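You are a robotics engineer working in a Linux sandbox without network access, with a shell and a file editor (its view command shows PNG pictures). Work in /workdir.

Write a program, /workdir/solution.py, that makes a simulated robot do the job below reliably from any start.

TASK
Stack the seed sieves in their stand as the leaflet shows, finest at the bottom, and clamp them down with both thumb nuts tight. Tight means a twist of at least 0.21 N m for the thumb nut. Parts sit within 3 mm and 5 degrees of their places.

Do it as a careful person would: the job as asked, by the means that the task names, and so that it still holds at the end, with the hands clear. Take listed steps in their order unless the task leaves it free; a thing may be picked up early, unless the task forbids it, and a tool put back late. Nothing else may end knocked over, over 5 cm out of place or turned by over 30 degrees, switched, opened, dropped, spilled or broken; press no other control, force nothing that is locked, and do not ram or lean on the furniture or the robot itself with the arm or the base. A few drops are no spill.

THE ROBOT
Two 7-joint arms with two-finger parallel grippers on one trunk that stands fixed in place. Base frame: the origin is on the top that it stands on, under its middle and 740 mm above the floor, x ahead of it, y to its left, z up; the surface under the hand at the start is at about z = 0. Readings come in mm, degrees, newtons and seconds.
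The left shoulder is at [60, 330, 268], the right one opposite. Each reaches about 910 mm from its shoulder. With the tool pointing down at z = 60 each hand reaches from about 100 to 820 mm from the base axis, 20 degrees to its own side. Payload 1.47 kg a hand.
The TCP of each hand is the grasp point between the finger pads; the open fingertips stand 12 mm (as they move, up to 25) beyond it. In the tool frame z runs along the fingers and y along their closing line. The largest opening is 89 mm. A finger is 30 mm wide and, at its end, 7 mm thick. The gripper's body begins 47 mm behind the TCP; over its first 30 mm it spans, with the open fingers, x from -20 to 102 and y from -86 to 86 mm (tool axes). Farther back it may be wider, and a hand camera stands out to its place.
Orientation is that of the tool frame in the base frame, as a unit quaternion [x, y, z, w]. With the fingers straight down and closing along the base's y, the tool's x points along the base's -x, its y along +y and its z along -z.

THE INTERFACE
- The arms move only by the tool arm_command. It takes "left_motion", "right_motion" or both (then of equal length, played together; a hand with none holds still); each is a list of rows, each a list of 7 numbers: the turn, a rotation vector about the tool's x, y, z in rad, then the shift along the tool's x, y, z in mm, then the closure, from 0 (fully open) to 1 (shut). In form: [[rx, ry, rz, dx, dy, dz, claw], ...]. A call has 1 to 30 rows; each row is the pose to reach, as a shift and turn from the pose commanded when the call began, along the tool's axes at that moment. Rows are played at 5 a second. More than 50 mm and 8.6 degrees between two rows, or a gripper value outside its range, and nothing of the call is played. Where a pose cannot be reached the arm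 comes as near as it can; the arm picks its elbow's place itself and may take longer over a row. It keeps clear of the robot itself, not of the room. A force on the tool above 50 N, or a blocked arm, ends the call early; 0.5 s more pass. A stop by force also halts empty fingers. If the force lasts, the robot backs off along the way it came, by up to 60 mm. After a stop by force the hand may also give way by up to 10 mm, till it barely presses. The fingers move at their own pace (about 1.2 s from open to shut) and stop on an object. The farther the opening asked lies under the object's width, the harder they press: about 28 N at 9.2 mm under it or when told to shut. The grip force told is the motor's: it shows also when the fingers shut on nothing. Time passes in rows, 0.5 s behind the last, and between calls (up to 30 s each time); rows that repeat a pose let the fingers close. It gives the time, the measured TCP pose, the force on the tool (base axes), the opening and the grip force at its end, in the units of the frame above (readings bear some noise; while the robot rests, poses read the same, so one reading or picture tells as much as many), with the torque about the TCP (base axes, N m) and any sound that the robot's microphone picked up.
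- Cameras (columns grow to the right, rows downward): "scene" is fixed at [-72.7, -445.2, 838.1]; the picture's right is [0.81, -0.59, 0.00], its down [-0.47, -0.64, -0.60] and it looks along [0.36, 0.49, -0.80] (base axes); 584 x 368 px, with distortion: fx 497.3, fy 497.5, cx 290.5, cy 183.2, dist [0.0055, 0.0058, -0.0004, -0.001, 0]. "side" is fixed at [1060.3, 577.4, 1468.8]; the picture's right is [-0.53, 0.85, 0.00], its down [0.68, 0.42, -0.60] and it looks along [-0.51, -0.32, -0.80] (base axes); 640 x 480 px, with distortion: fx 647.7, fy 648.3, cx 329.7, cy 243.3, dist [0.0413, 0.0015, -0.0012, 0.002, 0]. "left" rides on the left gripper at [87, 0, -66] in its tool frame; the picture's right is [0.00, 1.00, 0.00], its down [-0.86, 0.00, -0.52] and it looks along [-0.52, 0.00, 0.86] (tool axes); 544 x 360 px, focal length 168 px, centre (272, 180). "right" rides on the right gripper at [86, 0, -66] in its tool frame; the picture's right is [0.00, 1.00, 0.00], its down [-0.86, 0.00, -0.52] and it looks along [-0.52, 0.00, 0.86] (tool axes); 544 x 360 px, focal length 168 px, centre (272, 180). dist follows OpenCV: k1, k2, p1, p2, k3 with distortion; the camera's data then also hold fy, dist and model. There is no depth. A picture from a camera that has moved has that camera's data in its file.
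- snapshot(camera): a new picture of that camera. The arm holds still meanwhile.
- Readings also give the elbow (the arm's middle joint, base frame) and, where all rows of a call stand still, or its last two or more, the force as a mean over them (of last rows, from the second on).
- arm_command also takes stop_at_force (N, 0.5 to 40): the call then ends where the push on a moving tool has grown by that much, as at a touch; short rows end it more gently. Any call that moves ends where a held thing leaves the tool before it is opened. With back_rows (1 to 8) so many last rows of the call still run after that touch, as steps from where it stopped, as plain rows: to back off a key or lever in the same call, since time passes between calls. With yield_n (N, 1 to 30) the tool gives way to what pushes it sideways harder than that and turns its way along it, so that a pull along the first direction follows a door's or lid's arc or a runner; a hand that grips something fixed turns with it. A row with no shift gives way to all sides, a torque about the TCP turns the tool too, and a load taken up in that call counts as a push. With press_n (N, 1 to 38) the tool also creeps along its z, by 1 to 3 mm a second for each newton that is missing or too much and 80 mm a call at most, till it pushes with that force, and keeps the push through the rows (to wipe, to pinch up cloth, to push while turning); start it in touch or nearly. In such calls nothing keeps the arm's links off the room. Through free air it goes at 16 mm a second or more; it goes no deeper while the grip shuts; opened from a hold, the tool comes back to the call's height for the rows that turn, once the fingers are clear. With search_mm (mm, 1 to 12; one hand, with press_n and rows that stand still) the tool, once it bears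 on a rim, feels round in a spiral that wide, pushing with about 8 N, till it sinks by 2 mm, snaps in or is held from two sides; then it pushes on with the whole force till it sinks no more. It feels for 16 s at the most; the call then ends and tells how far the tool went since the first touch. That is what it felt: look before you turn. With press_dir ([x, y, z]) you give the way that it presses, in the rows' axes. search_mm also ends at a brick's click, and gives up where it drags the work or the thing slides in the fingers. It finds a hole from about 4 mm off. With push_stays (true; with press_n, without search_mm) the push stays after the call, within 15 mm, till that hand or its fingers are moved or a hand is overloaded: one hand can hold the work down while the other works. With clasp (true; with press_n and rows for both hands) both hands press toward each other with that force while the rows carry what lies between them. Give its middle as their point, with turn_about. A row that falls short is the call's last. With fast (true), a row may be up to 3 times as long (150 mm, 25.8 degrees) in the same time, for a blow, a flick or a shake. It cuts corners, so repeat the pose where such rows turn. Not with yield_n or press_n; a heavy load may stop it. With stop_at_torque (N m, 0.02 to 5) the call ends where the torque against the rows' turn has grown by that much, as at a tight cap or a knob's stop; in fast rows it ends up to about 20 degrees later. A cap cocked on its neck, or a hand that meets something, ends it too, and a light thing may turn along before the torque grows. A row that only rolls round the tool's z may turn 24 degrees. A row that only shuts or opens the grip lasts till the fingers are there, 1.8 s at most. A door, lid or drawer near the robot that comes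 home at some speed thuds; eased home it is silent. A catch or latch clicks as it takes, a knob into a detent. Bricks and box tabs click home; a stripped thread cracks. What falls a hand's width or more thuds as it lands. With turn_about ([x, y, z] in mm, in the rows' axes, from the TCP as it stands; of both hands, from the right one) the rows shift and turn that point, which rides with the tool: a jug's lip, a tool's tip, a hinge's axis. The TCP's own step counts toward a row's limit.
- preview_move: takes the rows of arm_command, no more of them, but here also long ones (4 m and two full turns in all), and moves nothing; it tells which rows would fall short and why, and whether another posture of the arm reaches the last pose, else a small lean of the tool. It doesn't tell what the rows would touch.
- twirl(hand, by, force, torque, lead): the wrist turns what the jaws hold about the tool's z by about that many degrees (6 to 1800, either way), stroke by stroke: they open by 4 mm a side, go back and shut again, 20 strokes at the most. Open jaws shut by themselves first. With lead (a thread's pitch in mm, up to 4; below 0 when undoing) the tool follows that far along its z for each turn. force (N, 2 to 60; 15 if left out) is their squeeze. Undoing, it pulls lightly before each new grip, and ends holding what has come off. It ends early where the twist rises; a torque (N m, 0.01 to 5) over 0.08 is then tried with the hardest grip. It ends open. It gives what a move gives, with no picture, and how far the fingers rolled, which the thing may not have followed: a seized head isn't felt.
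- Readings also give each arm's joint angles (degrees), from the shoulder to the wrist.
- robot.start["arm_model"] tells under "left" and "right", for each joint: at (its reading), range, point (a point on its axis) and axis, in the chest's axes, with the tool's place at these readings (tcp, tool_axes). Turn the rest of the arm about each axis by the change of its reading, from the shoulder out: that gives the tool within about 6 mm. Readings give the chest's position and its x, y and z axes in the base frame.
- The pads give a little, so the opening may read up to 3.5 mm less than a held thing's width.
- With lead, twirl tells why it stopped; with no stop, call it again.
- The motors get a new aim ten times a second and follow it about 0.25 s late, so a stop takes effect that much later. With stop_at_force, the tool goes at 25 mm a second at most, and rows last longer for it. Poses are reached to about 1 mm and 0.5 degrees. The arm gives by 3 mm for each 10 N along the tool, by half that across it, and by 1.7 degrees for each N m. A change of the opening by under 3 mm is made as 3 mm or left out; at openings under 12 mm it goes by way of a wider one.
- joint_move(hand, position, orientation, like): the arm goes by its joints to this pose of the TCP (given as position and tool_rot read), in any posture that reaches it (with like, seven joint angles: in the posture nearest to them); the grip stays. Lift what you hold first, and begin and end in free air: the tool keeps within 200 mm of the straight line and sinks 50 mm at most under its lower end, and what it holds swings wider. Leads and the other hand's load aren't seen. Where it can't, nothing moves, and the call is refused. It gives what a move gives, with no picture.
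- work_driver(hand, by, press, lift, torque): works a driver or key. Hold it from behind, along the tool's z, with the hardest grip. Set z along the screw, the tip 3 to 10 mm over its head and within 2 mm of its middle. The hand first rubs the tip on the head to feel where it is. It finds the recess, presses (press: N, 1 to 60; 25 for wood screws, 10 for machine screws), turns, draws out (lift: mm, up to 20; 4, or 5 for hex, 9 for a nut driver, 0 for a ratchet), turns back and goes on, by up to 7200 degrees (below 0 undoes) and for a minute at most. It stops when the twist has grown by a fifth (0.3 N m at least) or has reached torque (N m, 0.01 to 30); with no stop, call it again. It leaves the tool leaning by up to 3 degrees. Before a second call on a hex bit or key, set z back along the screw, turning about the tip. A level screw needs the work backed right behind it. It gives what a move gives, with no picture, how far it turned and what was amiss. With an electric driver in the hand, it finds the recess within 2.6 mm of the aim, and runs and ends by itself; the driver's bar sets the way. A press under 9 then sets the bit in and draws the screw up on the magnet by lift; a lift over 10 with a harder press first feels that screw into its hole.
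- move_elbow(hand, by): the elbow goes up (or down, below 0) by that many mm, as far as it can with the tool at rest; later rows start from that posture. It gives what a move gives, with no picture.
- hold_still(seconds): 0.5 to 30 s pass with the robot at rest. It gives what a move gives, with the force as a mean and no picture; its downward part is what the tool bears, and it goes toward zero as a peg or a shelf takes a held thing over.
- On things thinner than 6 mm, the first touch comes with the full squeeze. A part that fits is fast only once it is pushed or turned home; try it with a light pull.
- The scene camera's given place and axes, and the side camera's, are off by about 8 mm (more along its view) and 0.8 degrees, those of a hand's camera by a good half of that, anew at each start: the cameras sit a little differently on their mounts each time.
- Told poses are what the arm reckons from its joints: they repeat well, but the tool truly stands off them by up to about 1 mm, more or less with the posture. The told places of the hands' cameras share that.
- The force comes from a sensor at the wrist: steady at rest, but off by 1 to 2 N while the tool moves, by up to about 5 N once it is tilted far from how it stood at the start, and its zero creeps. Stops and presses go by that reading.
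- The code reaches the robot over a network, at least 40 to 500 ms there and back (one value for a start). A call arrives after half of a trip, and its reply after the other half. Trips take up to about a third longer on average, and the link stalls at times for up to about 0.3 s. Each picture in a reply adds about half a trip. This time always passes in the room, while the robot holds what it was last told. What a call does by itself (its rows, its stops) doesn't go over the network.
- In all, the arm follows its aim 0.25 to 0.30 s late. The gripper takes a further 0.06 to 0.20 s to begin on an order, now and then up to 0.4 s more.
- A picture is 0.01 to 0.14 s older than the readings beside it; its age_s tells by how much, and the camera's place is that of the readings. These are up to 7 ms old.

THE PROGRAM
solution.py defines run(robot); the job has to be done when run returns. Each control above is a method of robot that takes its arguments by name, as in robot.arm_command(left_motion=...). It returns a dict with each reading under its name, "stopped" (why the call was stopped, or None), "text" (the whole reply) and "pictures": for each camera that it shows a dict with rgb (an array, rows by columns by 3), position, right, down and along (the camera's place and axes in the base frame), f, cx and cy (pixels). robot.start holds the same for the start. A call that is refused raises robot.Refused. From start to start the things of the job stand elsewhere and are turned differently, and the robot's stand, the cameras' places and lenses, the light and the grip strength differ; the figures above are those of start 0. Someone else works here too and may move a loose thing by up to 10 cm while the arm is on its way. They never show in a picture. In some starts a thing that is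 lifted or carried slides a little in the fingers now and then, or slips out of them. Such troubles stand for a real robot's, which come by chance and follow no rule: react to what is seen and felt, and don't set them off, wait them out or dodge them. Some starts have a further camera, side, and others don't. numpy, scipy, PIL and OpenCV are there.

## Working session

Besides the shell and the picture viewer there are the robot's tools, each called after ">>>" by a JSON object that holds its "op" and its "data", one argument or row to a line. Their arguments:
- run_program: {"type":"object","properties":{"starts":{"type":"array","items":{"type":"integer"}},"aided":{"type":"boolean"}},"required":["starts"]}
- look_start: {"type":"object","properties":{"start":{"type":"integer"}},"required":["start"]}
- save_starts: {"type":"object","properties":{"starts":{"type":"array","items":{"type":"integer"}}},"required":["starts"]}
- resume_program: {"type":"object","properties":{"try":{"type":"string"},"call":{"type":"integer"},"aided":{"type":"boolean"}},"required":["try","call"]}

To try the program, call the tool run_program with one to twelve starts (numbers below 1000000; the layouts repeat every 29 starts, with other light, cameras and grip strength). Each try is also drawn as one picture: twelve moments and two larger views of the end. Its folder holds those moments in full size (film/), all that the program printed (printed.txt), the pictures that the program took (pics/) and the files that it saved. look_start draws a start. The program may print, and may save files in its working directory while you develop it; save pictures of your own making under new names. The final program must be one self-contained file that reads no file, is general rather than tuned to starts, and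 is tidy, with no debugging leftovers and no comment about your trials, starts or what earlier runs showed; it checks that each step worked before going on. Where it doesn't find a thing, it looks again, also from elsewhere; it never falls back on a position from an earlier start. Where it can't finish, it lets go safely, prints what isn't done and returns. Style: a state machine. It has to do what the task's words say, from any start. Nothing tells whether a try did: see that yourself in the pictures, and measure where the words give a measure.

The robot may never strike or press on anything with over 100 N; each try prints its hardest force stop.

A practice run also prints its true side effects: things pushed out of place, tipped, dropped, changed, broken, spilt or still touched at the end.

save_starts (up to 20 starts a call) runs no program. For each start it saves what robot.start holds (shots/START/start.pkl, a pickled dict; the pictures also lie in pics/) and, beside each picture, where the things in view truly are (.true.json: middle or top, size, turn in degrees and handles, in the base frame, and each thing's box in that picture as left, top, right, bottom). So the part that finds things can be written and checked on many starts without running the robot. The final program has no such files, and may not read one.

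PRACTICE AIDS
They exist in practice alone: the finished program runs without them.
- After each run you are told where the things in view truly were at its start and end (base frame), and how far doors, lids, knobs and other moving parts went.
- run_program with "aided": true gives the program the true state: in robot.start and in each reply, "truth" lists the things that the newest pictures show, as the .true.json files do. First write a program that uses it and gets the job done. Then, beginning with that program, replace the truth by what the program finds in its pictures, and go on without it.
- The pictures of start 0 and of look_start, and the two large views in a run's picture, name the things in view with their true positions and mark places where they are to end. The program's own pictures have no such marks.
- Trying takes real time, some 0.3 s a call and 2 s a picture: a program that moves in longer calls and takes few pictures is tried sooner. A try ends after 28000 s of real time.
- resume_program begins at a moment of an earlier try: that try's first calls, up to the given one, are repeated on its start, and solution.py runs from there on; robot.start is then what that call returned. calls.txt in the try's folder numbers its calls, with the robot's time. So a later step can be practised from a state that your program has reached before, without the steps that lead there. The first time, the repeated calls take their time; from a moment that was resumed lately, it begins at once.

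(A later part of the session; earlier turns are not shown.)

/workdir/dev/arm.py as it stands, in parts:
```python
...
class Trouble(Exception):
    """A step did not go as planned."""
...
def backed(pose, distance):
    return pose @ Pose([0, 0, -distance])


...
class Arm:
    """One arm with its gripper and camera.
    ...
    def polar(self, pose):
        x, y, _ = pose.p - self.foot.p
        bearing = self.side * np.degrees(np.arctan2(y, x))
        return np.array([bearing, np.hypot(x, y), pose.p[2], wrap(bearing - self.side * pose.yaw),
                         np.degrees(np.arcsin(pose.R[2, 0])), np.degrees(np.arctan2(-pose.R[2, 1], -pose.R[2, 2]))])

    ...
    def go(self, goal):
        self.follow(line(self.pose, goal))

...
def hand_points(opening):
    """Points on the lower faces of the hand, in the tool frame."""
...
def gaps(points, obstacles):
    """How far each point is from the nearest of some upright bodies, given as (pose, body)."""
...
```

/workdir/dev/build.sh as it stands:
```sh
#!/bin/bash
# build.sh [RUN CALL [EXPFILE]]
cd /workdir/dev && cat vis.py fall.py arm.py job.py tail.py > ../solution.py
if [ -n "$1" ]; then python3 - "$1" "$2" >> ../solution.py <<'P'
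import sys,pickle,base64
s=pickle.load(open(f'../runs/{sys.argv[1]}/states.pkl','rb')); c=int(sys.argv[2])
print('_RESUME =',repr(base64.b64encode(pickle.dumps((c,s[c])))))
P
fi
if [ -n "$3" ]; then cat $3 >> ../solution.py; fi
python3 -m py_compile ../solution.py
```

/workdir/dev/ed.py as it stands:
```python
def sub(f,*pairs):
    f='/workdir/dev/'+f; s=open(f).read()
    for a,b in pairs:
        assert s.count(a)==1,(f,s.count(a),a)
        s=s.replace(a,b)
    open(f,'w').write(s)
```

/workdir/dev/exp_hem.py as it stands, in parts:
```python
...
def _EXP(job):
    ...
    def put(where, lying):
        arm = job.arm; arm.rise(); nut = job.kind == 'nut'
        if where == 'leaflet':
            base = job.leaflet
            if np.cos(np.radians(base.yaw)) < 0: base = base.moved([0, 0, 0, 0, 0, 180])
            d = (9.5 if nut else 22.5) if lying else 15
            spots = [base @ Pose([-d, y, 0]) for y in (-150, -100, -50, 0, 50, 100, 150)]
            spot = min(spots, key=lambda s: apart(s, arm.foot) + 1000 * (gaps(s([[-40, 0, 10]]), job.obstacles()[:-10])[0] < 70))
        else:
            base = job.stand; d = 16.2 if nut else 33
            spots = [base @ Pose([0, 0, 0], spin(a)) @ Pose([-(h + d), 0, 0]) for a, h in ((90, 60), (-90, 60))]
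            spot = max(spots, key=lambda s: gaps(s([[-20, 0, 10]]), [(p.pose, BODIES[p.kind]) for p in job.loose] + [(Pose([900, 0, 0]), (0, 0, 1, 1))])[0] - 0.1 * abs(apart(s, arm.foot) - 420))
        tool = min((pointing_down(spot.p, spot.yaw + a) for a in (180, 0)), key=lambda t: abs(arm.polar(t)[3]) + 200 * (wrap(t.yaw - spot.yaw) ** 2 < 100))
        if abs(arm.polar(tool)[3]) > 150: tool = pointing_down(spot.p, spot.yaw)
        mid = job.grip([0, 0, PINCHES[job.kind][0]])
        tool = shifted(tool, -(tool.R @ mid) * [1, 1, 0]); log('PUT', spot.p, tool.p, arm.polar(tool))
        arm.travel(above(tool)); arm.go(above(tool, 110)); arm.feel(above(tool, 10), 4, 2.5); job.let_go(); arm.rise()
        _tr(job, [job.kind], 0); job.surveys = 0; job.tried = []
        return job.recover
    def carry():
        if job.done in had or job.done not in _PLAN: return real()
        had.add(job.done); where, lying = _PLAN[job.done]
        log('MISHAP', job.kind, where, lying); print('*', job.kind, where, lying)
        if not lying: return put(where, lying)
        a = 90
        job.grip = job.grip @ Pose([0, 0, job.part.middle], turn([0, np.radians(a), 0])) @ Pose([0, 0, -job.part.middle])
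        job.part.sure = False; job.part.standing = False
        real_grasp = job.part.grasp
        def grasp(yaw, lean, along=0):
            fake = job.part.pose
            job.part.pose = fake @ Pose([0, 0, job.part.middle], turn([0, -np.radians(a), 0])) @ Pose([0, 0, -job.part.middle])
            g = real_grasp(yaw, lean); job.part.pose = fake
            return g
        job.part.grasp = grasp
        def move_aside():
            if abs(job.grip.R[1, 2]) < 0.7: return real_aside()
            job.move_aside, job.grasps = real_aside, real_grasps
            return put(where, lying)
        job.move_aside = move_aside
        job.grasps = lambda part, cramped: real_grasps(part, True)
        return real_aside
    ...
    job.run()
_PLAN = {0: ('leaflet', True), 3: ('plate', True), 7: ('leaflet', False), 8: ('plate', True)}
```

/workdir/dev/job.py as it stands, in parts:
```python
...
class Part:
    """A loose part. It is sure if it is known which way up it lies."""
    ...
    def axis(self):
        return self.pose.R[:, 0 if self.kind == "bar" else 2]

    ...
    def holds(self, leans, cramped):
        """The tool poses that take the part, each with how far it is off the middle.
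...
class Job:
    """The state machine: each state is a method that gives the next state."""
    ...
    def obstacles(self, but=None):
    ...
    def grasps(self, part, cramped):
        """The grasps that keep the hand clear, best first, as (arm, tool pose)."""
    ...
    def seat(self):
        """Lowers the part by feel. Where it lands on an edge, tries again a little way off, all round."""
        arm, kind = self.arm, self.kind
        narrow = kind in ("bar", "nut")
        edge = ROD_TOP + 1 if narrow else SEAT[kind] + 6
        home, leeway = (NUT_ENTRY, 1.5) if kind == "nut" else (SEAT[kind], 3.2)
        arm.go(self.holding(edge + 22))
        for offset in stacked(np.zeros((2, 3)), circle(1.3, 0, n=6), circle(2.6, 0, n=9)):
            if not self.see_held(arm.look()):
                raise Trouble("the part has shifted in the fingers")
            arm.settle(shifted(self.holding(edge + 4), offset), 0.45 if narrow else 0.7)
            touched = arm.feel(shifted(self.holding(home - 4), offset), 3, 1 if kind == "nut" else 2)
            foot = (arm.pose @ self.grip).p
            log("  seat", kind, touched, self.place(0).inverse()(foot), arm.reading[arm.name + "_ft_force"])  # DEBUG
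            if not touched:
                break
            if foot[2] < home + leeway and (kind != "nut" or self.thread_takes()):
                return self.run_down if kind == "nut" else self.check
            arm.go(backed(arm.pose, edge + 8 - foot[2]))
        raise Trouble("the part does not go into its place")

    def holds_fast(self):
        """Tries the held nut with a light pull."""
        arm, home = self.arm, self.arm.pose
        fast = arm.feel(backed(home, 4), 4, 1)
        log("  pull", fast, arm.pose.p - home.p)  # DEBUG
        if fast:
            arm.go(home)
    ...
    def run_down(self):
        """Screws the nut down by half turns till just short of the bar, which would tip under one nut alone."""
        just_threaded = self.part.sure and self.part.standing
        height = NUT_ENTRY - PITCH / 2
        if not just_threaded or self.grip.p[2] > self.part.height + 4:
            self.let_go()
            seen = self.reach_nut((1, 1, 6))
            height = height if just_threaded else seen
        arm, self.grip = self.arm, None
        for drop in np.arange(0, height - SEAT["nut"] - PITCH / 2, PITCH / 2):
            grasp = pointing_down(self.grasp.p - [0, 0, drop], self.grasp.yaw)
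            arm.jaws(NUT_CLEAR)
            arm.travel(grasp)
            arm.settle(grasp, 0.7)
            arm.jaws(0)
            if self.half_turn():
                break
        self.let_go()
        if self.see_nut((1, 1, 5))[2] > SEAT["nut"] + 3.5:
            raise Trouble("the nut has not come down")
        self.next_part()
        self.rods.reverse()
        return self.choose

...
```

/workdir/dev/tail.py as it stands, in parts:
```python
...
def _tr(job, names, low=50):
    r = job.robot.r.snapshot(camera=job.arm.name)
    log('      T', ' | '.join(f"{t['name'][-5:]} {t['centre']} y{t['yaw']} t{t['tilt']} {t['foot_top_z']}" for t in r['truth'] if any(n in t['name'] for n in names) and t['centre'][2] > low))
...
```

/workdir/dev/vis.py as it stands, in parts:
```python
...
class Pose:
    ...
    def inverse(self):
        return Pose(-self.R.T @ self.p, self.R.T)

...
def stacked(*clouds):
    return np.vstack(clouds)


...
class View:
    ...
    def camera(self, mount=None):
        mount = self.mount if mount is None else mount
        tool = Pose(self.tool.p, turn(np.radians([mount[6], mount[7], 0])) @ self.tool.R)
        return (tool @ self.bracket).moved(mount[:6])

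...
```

```bash
cd /workdir/dev; python3 - <<'P'
from ed import sub
sub('job.py',
('''            arm.go(backed(arm.pose, edge + 8 - foot[2]))
        raise Trouble("the part does not go into its place")
''','''            arm.go(backed(arm.pose, edge + 8 - foot[2]))
            if self.nut_has_slid():
                break
        raise Trouble("the part does not go into its place")

    def nut_has_slid(self):
        """Such a nut may be off the tool's axis, since a slide down and one sideways look alike to the camera."""
        return self.kind == "nut" and abs(self.grip.p[2] - self.part.height) > 1.2
'''),
("if not just_threaded or self.grip.p[2] > self.part.height + 4:","if not just_threaded or self.nut_has_slid():"))
sub('exp_hem.py',
("job.grasps = lambda part, cramped: real_grasps(part, True)","job.grasps = lambda part, cramped: ((a, p) for a, p in real_grasps(part, True) if abs(p.R[:, 1] @ part.axis) > 0.995 or abs(part.axis[2]) > 0.3)\n        _holds = Part.holds\n        Part.holds = lambda s, leans, c: [h for h in _holds(s, leans, c) if job.grasps == real_grasps or abs(s.axis[2]) > 0.3 or abs(h[0].R[:, 1] @ s.axis) > 0.995]"),
("_PLAN = {0: ('leaflet', True), 3: ('plate', True), 7: ('leaflet', False), 8: ('plate', True)}","_PLAN = {4: ('leaflet', True), 7: ('leaflet', True), 8: ('plate', True)}"),
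("d = 16.2 if nut else 33","d = 18 if nut else 33"),("(9.5 if nut else 22.5)","(11 if nut else 23)"),
("_tr(job, [job.kind], 0); ","_tr(job, [job.kind], 0); _N[1] += 1; "))
P
./build.sh "" "" exp_hem.py
```

```text
(no output)
```

>>> {"op": "run_program", "data": {
  "starts": [65,68,72],
  "aided": true
}}

```text
start 65: the program ran to its end; ended at 2946 s after 1694 calls; force stops 0; side effects: none; picture: runs/047_start65/film.png
truly, at the start (base frame, mm): catch pan middle [248.0, -401.0, 18.0], turned 104.0 degrees; blue seed sieve middle [350.0, 265.0, 18.0], turned 90.0 degrees; green seed sieve middle [454.0, -202.0, 18.0], turned 104.0 degrees; yellow seed sieve middle [396.0, 120.0, 18.0], turned 138.0 degrees; red seed sieve middle [340.0, -216.0, 18.0], turned 87.0 degrees; sieve lid middle [260.0, 107.0, 18.0], turned 101.0 degrees; clamp bar middle [183.0, -117.0, 7.0], turned 85.0 degrees; thumb nut middle [308.0, -306.0, 12.0], turned 105.0 degrees; thumb nut middle [424.0, 216.0, 12.0], turned 85.0 degrees; seed sieve leaflet middle [625.0, -148.0, 133.0], turned -93.0 degrees; sieve stand middle [370.0, -50.0, 100.0], turned -90.0 degrees
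truly, at the end (base frame, mm): catch pan middle [370.0, -50.0, 34.0], turned 150.0 degrees; blue seed sieve middle [371.0, -50.0, 64.0], turned 75.0 degrees; green seed sieve middle [371.0, -50.0, 94.0], turned 114.0 degrees; yellow seed sieve middle [371.0, -50.0, 124.0], turned 141.0 degrees; red seed sieve middle [371.0, -51.0, 154.0], turned 162.0 degrees; sieve lid middle [371.0, -51.0, 183.0], turned 121.0 degrees; clamp bar middle [370.0, -49.0, 183.0], turned 90.0 degrees; thumb nut middle [293.0, -51.0, 16.0], turned -1.0 degrees; thumb nut middle [370.0, 7.0, 202.0], turned -175.0 degrees
* red leaflet True
* nut leaflet True
move_aside (nut): the left arm fell short
* nut plate True
nudge (nut): there is no room to grasp the part
nudge (nut): there is no room to grasp the part
nudge (nut): there is no room to grasp the part
nudge (nut): there is no room to grasp the part
nudge (nut): there is no room to grasp the part
nudge (nut): there is no room to grasp the part
nudge (nut): there is no room to grasp the part
nudge (nut): there is no room to grasp the part
Not done: nut, tightening the nuts.
END 8 2946

start 68: the program ran to its end; ended at 2297 s after 1886 calls; force stops 0; side effects: none; picture: runs/047_start68/film.png
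truly, at the start (base frame, mm): catch pan middle [470.0, -423.0, 18.0], turned -128.0 degrees; blue seed sieve middle [216.0, 193.0, 18.0], turned -15.0 degrees; green seed sieve middle [357.0, -258.0, 18.0], turned -8.0 degrees; yellow seed sieve middle [470.0, 110.0, 18.0], turned -71.0 degrees; red seed sieve middle [134.0, -141.0, 18.0], turned -90.0 degrees; sieve lid middle [137.0, 73.0, 18.0], turned -114.0 degrees; clamp bar middle [502.0, -178.0, 7.0], turned 90.0 degrees; thumb nut middle [232.0, -238.0, 12.0], turned -41.0 degrees; thumb nut middle [397.0, 276.0, 12.0], turned 15.0 degrees; sieve stand middle [370.0, -50.0, 100.0], turned -90.0 degrees; seed sieve leaflet middle [688.0, -103.0, 133.0], turned -98.0 degrees
truly, at the end (base frame, mm): catch pan middle [370.0, -50.0, 34.0], turned -89.0 degrees; blue seed sieve middle [371.0, -50.0, 64.0], turned -2.0 degrees; green seed sieve middle [370.0, -50.0, 94.0], turned 8.0 degrees; yellow seed sieve middle [370.0, -50.0, 124.0], turned -69.0 degrees; red seed sieve middle [370.0, -50.0, 154.0], turned 131.0 degrees; sieve lid middle [370.0, -51.0, 183.0], turned -70.0 degrees; clamp bar middle [370.0, -49.0, 183.0], turned 90.0 degrees; thumb nut middle [370.0, -107.0, 202.0], turned -146.0 degrees; thumb nut middle [139.0, 340.0, 15.0], turned 165.0 degrees
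* red leaflet True
* nut leaflet True
nudge (nut): there is no room to grasp the part
nudge (nut): there is no room to grasp the part
nudge (nut): there is no room to grasp the part
nudge (nut): there is no room to grasp the part
nudge (nut): there is no room to grasp the part
nudge (nut): there is no room to grasp the part
nudge (nut): there is no room to grasp the part
nudge (nut): there is no room to grasp the part
nudge (nut): there is no room to grasp the part
Not done: nut, tightening the nuts.
END 8 2296

start 72: the program ran to its end; ended at 2540 s after 1325 calls; force stops 0; side effects: none; picture: runs/047_start72/film.png
truly, at the start (base frame, mm): catch pan middle [400.0, -376.0, 18.0], turned 24.0 degrees; blue seed sieve middle [298.0, 296.0, 18.0], turned 173.0 degrees; green seed sieve middle [440.0, -254.0, 18.0], turned -72.0 degrees; yellow seed sieve middle [411.0, 115.0, 18.0], turned 85.0 degrees; red seed sieve middle [219.0, -244.0, 18.0], turned -111.0 degrees; sieve lid middle [191.0, 111.0, 18.0], turned -90.0 degrees; clamp bar middle [204.0, -80.0, 7.0], turned -174.0 degrees; thumb nut middle [264.0, -365.0, 12.0], turned -87.0 degrees; thumb nut middle [498.0, 252.0, 12.0], turned 67.0 degrees; sieve stand middle [370.0, -100.0, 100.0], turned -90.0 degrees; seed sieve leaflet middle [649.0, -118.0, 133.0], turned -100.0 degrees
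truly, at the end (base frame, mm): catch pan middle [370.0, -100.0, 34.0], turned 58.0 degrees; blue seed sieve middle [370.0, -100.0, 64.0], turned 151.0 degrees; green seed sieve middle [371.0, -100.0, 94.0], turned -62.0 degrees; yellow seed sieve middle [371.0, -101.0, 124.0], turned 86.0 degrees; red seed sieve middle [370.0, -101.0, 154.0], turned -98.0 degrees; sieve lid middle [370.0, -100.0, 183.0], turned -58.0 degrees; clamp bar middle [370.0, -100.0, 183.0], turned -90.0 degrees; thumb nut middle [540.0, -127.0, 16.0], turned 36.0 degrees; thumb nut middle [370.0, -43.0, 202.0], turned -17.0 degrees
* red leaflet True
move_aside (red): the right arm fell short
recover (red): the right arm fell short
* nut leaflet True
nudge (nut): there is no room to grasp the part
nudge (nut): there is no room to grasp the part
nudge (nut): there is no room to grasp the part
nudge (nut): there is no room to grasp the part
nudge (nut): there is no room to grasp the part
nudge (nut): there is no room to grasp the part
nudge (nut): there is no room to grasp the part
nudge (nut): there is no room to grasp the part
Not done: nut, tightening the nuts.
END 8 2540
```

```bash
cd /workdir/dev; cat > offl.py <<'E'
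import pickle,numpy as np,sys
G={'__name__':'offline'}
exec(''.join(open(f).read() for f in ('vis.py','fall.py','arm.py','job.py','tail.py')),G); G['log']=lambda *a:None
globals().update({k:v for k,v in G.items() if not k.startswith('__')})
np.set_printoptions(precision=1,suppress=True,linewidth=170)
def load(run,name,which=0):
    s=pickle.load(open(f'../runs/{run}/states.pkl','rb')); c=[k for k in sorted(s) if s[k][0]==name][which]; _,d,arms,_=s[c]
    job=Job.__new__(Job); job.arms=[Arm.__new__(Arm),Arm.__new__(Arm)]
    for a,v in zip(job.arms,arms): a.name=v['name']
    for a,v in zip(job.arms,arms): a.__dict__.update(G['_rich'](v,job,{}))
    job.__dict__.update(G['_rich'](d,job,{})); return job,c
E
python3 - <<'P'
from offl import *
for run in ('047_start65','047_start68','047_start72'):
    s=pickle.load(open(f'../runs/{run}/states.pkl','rb')); 
    job,c=load(run,'recover',-1); part=job.part
    print(run,c,'nut',part.pose([0,0,11.5]),part.axis*100,'in leaflet',job.leaflet.inverse()(part.pose([0,0,11.5])),'in stand',job.stand.inverse()(part.pose([0,0,11.5])))
    hand,obs=hand_points(part.opening),job.obstacles(but=part)
    for leans in ([0],[-15,15],[-30,30]):
        R=[]
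        for pose,along in part.holds(leans,True):
            way=(0,40,80,130,190) if pose.tilt>1 else (0,)
            pts=stacked(*[backed(pose,d)(hand) for d in way]); g=gaps(pts,obs); i=g.argmin()
            R.append((g.min(),pts[:,2].min(),along,round(pose.yaw),hand[i%len(hand)],[a.polar(pose)[[1,3,4]].round() for a in job.arms]))
        R.sort(key=lambda r:-r[0]-100*(r[1]>1))
        for r in R[:2]: print('  ',leans,'gap %.1f zmin %.1f'%r[:2],*r[2:])
    print('  n grasps',len(list(job.grasps(part,False))),len(list(job.grasps(part,True))))
P
grep -E "PUT|  T |TROUBLE|set down|lying" ../runs/047_start68/log.txt | cut -c1-130 | sed -n '9,22p'
```

```text
047_start65 1691 nut [292.9 -50.5  15.2] [  1.7 100.    0.2] in leaflet [-241.6   82.9   15.2] in stand [  0.1 -78.1  15.2]
   [0] gap -7.6 zmin 12.1 10 -140 [-38. -52. -62.] [array([448.,  80.,   0.]), array([354., 170.,   0.])]
   [0] gap -8.6 zmin 12.1 10 140 [-38.  52. -62.] [array([437., 161.,   0.]), array([364.,  88.,   0.])]
   [-15, 15] gap 12.2 zmin 5.8 10 180 [-15.   34.   22.1] [array([439., 120., -15.]), array([355., 128., -15.])]
   [-15, 15] gap 7.4 zmin 7.1 5 180 [-15.   34.   22.1] [array([441., 120., -15.]), array([358., 129., -15.])]
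   [-30, 30] gap 7.6 zmin 2.6 5 180 [-15.   34.   22.1] [array([439., 120., -30.]), array([355., 128., -30.])]
   [-30, 30] gap 5.0 zmin 10.1 -10 180 [-3.  34.  22.1] [array([446., 121., -30.]), array([363., 130., -30.])]
  n grasps 0 34
047_start68 1883 nut [136.4 340.5  11.5] [  0.   0. 100.] in leaflet [-522.5  355.4   11.5] in stand [-389.4 -236.5   11.5]
   [0] gap 303.9 zmin 8.4 10 120 [-58.  -3. -85.] [array([  74., -105.,    0.]), array([683.,  36.,   0.])]
   [0] gap 303.0 zmin 8.4 10 150 [-58. -15. -85.] [array([  69., -137.,    0.]), array([679.,  66.,   0.])]
   [-15, 15] gap 332.4 zmin 2.0 10 120 [-58.  -3. -85.] [array([  73., -101.,  -15.]), array([687.,  36., -15.])]
   [-15, 15] gap 330.4 zmin 2.0 10 110 [-58.  15. -85.] [array([ 75., -91., -15.]), array([688.,  26., -15.])]
   [-30, 30] gap 334.0 zmin 3.8 -5 120 [-15.  -27.   22.1] [array([  75., -109.,  -30.]), array([679.,  36., -30.])]
   [-30, 30] gap 329.7 zmin 6.3 -10 120 [-15.  -27.   22.1] [array([  77., -112.,  -30.]), array([676.,  36., -30.])]
  n grasps 24 30
047_start72 1322 nut [ 539.8 -126.5   11.5] [  0.  -0. 100.] in leaflet [ -4.4 -32.8  11.5] in stand [ 25.7 168.6  11.5]
   [0] gap 0.0 zmin 8.4 -10 0 [ 9.  27.  22.1] [array([655., -44.,   0.]), array([512., -23.,   0.])]
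   [0] gap 0.0 zmin 8.4 -5 0 [ 9.  27.  22.1] [array([659., -44.,   0.]), array([517., -23.,   0.])]
   [-15, 15] gap 0.0 zmin 7.2 -10 0 [15.  27.  22.1] [array([659., -44., -15.]), array([517., -23., -15.])]
   [-15, 15] gap 0.0 zmin 5.9 -5 0 [ 9.  27.  22.1] [array([662., -44., -15.]), array([521., -23., -15.])]
   [-30, 30] gap 0.0 zmin 6.3 -10 0 [15.  27.  22.1] [array([663., -44., -30.]), array([522., -23., -30.])]
   [-30, 30] gap 0.0 zmin 3.8 -5 0 [ 9.  27.  22.1] [array([666., -43., -30.]), array([526., -23., -30.])]
  n grasps 0 0
 840.3 c406   set down 0.37 -30 4 325 90 77.30
 858.1 c412   set down 60.00 None 4 325 90 77.30
 943.4 c451   lying [ 385.0 -348.3    0.2] [  0.0  -1.1 100.0] 0.96 [50.0 16.1]
1109.4 c547   set down 0.03 -30 -12 350 45 31.80
1129.2 c554   set down 59.80 None -12 350 45 31.80
1216.0 c594   lying [415.4 224.2  15.9] [-53.4  84.6   0.5] 0.95 [87.5 37.5]
1241.6 c607 PUT [607.3  57.2   0.0] [602.7  58.1   0.0] [-26.6 607.0   0.0 -18.0   0.0  -0.0]
1256.2 c613       T b nut [232.0, -238.0, 12.0] y-41.0 t0 [0.0, 23.0] | b nut [139.0, 340.0, 15.0] y165.0 t90 [-4.0, 35.0]
1334.8 c651   lying [139.4 340.5   0.8] [ -0.4  -0.7 100.0] 0.74 [50.0  0.0]
1373.9 c695   set down -15.14 None -12 300 45 31.10
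1638.5 c939   TROUBLE there is no room to grasp the part
1719.9 c1057   TROUBLE there is no room to grasp the part
1796.7 c1175   TROUBLE there is no room to grasp the part
1872.6 c1293   TROUBLE there is no room to grasp the part
```

```bash
cd /workdir; awk '$1>=1216 && $1<=1258' runs/047_start68/log.txt | cut -c1-170; echo; grep -E "found leaflet" runs/047_start72/log.txt | cut -c1-80 | awk 'NR%4==1'; grep -E "lying|PUT|  T |TROUBLE" runs/047_start72/log.txt | cut -c1-150 | sed -n '2,14p'; grep -B4 "TROUBLE the left" runs/047_start65/log.txt | cut -c1-250;  grep -B4 "TROUBLE the right" runs/047_start72/log.txt | cut -c1-250
```

```text
1216.0 c594   lying [415.4 224.2  15.9] [-53.4  84.6   0.5] 0.95 [87.5 37.5]
1216.0 c594 == choose nut
1222.1 c597   grasp nut left [-15.9 358.8  35.0 -45.9   0.0  -0.0]
1222.1 c597 == approach nut
1225.6 c599    snap 164 truth [409.0, 234.0, 16.0] y32.0 t90 
1228.3 c601    snap 165 truth [409.0, 234.0, 16.0] y32.0 t90 
1236.4 c605    snap 166 truth [409.0, 234.0, 16.0] y32.0 t90 
1236.4 c605 == take nut
1239.0 c606 == move_aside nut
1241.6 c607 PUT [607.3  57.2   0.0] [602.7  58.1   0.0] [-26.6 607.0   0.0 -18.0   0.0  -0.0]
1256.2 c613       T b nut [232.0, -238.0, 12.0] y-41.0 t0 [0.0, 23.0] | b nut [139.0, 340.0, 15.0] y165.0 t90 [-4.0, 35.0]
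1256.2 c614 == recover nut

  75.4 c37   found leaflet [ 554.3 -109.2    0.0] -10.12 0.94 0.85
 475.5 c267   found leaflet [ 750.6 -355.1    0.0] 83.90 0.85 0.10
 626.9 c343   found leaflet [ 555.9 -104.9    0.0] -10.42 0.94 0.73
 655.5 c357   found leaflet [ 543.8 -174.9    0.0] -10.42 0.88 0.32
1145.1 c623   found leaflet [ 556.2 -105.3    0.0] -10.38 0.91 0.65
1172.3 c637   found leaflet [575.7   3.5   0.0] -10.20 0.87 0.28
1508.5 c796   found leaflet [566.0 -48.2   0.0] -10.49 0.92 0.32
1607.5 c845   found leaflet [ 556.0 -105.5    0.0] -10.20 0.90 0.60
1634.8 c859   found leaflet [575.5   3.5   0.0] -10.30 0.87 0.28
1761.2 c922   found leaflet [566.3 -47.2   0.0] -10.54 0.92 0.31
1860.4 c971   found leaflet [ 556.0 -105.4    0.0] -10.20 0.90 0.60
1887.6 c985   found leaflet [575.5   3.3   0.0] -10.27 0.87 0.27
2013.4 c1048   found leaflet [566.2 -46.7   0.0] -10.49 0.92 0.32
2192.9 c1148   found leaflet [ 555.5 -105.4    0.0] -10.36 0.90 0.59
2219.8 c1162   found leaflet [575.7   4.1   0.0] -10.43 0.87 0.26
2343.8 c1225   found leaflet [566.5 -46.8   0.0] -10.52 0.92 0.31
2440.3 c1274   found leaflet [ 555.9 -105.5    0.0] -10.21 0.90 0.59
2467.1 c1288   found leaflet [575.4   3.5   0.0] -10.35 0.87 0.29
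 328.7 c194   TROUBLE the right arm fell short
 407.0 c233   lying [ 418.9 -404.9   39.5] [ 97.5 -22.3  -1.8] 0.70 [47.5 50.0]
 429.5 c245 PUT [549.0  -2.5   0.0] [549.5  -2.3   0.0] [-33.8 589.1   0.0 136.1   0.0  -0.0]
 444.2 c251       T sieve [548.0, -2.0, 39.0] y170.0 t90 [-12.0, 90.0]
 567.9 c313   lying [551.4  15.5  38.8] [-19.5 -98.1  -2.4] 0.73 [ 0.0 51.6]
 722.0 c389   lying [360.3 181.9  39.0] [ 28.7 -95.8  -0.4] 0.78 [58.7  0.0]
 830.9 c444   lying [370.3 161.4   0.3] [ -0.6  -0.1 100.0] 0.97 [50.0 24.7]
1078.8 c588   lying [ 381.9 -373.9   14.8] [-83.5 -54.9   1.2] 0.92 [58.3  0.0]
1101.6 c601 PUT [ 518.0 -250.5    0.0] [ 513.2 -249.7    0.0] [-10.1 460.3   0.0 -20.3   0.0  -0.0]
1114.9 c607       T b nut [540.0, -127.0, 16.0] y36.0 t90 [-1.0, 33.0] | b nut [498.0, 252.0, 12.0] y67.0 t0 [0.0, 23.0]
1233.3 c669   lying [ 539.4 -127.2   -1.8] [  2.7   0.7 100.0] 0.72 [ 0.0 50.0]
1448.4 c767   TROUBLE there is no room to grasp the part
1569.5 c828   lying [ 539.2 -127.2   -0.5] [ 3.6  0.6 99.9] 0.75 [50.0  0.0]
1196.7 c609 == take nut
1199.3 c610 == move_aside nut
1201.8 c611 PUT [ 520.6 -195.6    0.0] [ 525.2 -196.0    0.0] [-48.5 702.3   0.0 134.0   0.0  -0.0]
1209.3 c613    ! arm_command left hand out of reach, approached as far as the arm can: row 4 (row 4: the arm is stretched; short by 18.0 mm and 7.0 degrees)
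1209.3 c613   TROUBLE the left arm fell short
 288.6 c177 == move_aside red
 291.2 c179   set down 0.15 -30 12 375 0 78.00
 309.8 c186   set down 60.00 None 12 375 0 78.00
 324.8 c191    ! arm_command right hand out of reach, approached as far as the arm can: row 2 (row 2: joint 2, 6 at its end (1 is at the shoulder); short by 12.0 mm and 0.0 degrees)
 324.8 c191   TROUBLE the right arm fell short
 324.8 c191 == recover red
 328.7 c194    ! arm_command right hand out of reach, approached as far as the arm can: row 1 (row 1: joint 2, 6 at its end (1 is at the shoulder); short by 24.0 mm and 7.0 degrees)
 328.7 c194   TROUBLE the right arm fell short
```

```bash
cd /workdir/dev && ls -la && wc -l vis.py fall.py arm.py job.py && cat final.py && cat head.txt
```

```text
total 436
drwxr-xr-x 4 agent agent  4096 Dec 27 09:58 .
drwxr-xr-x 8 agent agent  4096 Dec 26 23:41 ..
drwxr-xr-x 2 agent agent  4096 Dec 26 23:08 __pycache__
-rw-r--r-- 1 agent agent  9250 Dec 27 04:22 arm.py
-rwxr-xr-x 1 agent agent   170 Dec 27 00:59 around.sh
-rw-r--r-- 1 agent agent   642 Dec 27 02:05 brief.py
-rwxr-xr-x 1 agent agent   451 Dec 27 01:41 build.sh
-rw-r--r-- 1 agent agent   179 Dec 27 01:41 ed.py
-rw-r--r-- 1 agent agent   396 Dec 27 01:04 exp1.py
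-rw-r--r-- 1 agent agent   334 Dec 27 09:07 exp_69.py
-rw-r--r-- 1 agent agent  2148 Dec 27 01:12 exp_drop.py
-rw-r--r-- 1 agent agent  3092 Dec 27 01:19 exp_fall.py
-rw-r--r-- 1 agent agent  3170 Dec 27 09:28 exp_hem.py
-rw-r--r-- 1 agent agent  2461 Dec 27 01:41 exp_mis.py
-rw-r--r-- 1 agent agent  1048 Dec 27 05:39 exp_t.py
-rw-r--r-- 1 agent agent  1073 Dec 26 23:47 exp_tail.py
-rw-r--r-- 1 agent agent   910 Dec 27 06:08 exp_u.py
-rw-r--r-- 1 agent agent  4709 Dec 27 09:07 fall.py
-rw-r--r-- 1 agent agent   467 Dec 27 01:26 fd.py
-rw-r--r-- 1 agent agent   563 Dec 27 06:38 final.py
-rw-r--r-- 1 agent agent 63524 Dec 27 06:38 final_v1.py
-rw-r--r-- 1 agent agent 63613 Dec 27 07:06 final_v2.py
-rw-r--r-- 1 agent agent   604 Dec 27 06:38 head.txt
-rw-r--r-- 1 agent agent 37869 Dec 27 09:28 job.py
-rw-r--r-- 1 agent agent 14898 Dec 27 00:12 job_v1.py
-rw-r--r-- 1 agent agent 13733 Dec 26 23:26 layouts.json
-rw-r--r-- 1 agent agent   906 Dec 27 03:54 nutcases.py
-rw-r--r-- 1 agent agent  2335 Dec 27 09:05 nutcheck.py
-rw-r--r-- 1 agent agent   713 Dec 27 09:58 offl.py
drwxr-xr-x 2 agent agent  4096 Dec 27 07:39 old
-rw-r--r-- 1 agent agent  1217 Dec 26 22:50 ortho.py
-rw-r--r-- 1 agent agent  1579 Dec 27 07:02 probe_tail.py
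-rw-r--r-- 1 agent agent  1189 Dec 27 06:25 rep.py
-rw-r--r-- 1 agent agent   664 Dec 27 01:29 t1.py
-rw-r--r-- 1 agent agent   688 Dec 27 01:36 t2.py
-rw-r--r-- 1 agent agent   602 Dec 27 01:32 t3.py
-rw-r--r-- 1 agent agent   985 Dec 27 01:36 t4.py
-rw-r--r-- 1 agent agent   580 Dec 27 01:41 t5.py
-rw-r--r-- 1 agent agent   329 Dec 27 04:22 t6.py
-rw-r--r-- 1 agent agent   791 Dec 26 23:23 t_cal.py
-rw-r--r-- 1 agent agent   977 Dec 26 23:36 t_cal2.py
-rw-r--r-- 1 agent agent  1629 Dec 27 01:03 t_cal3.py
-rw-r--r-- 1 agent agent   884 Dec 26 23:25 t_close.py
-rw-r--r-- 1 agent agent   788 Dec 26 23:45 t_dbg.py
-rw-r--r-- 1 agent agent   777 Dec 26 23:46 t_dbg2.py
-rw-r--r-- 1 agent agent   652 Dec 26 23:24 t_find.py
-rw-r--r-- 1 agent agent  1138 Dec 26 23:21 t_label.py
-rw-r--r-- 1 agent agent   919 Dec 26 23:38 t_leaf.py
-rw-r--r-- 1 agent agent  1542 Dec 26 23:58 t_nut.py
-rw-r--r-- 1 agent agent  1187 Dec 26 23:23 t_rod.py
-rw-r--r-- 1 agent agent  1282 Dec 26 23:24 t_shape.py
-rw-r--r-- 1 agent agent  5355 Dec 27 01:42 tail.py
-rw-r--r-- 1 agent agent  2350 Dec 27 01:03 tv.py
-rw-r--r-- 1 agent agent   621 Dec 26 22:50 view.py
-rw-r--r-- 1 agent agent 14422 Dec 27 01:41 vis.py
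-rw-r--r-- 1 agent agent  2670 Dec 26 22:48 xlib.py
-rw-r--r-- 1 agent agent  2829 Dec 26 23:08 xlib2.py
  308 vis.py
   85 fall.py
  218 arm.py
  789 job.py
 1400 total
import re
src = open('head.txt').read() + ''.join(open(f).read() for f in ('vis.py', 'fall.py', 'arm.py', 'job.py'))
src = ''.join(l for l in src.splitlines(True) if not l.rstrip().endswith('# DEBUG'))
for old, new in [("    def run(self, state=None):\n        state = state or self.start\n", "    def run(self):\n        state = self.start\n")]:
    assert src.count(old) == 1
    src = src.replace(old, new)
open('../solution.py', 'w').write(src)
print(len(src.splitlines()), 'lines; too long:', [i + 1 for i, l in enumerate(src.splitlines()) if len(l) > 120])
"""Stacks the seed sieves in their stand and clamps them with the bar and both thumb nuts.

The hand cameras find the things by their colours and outlines. Job is the state machine. Each part goes

    choose -> approach -> take -> carry -> seat -> check (a nut: run_down)

in the leaflet's order, and then both nuts go through tighten in turn. A step that fails leads to recover and a new
survey; a part that has fallen is looked at closely (inspect), pushed into the open if need be (nudge) and stood upright
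again (move_aside). Lengths are in mm, angles in degrees, forces in N and twists in N m.
"""
```

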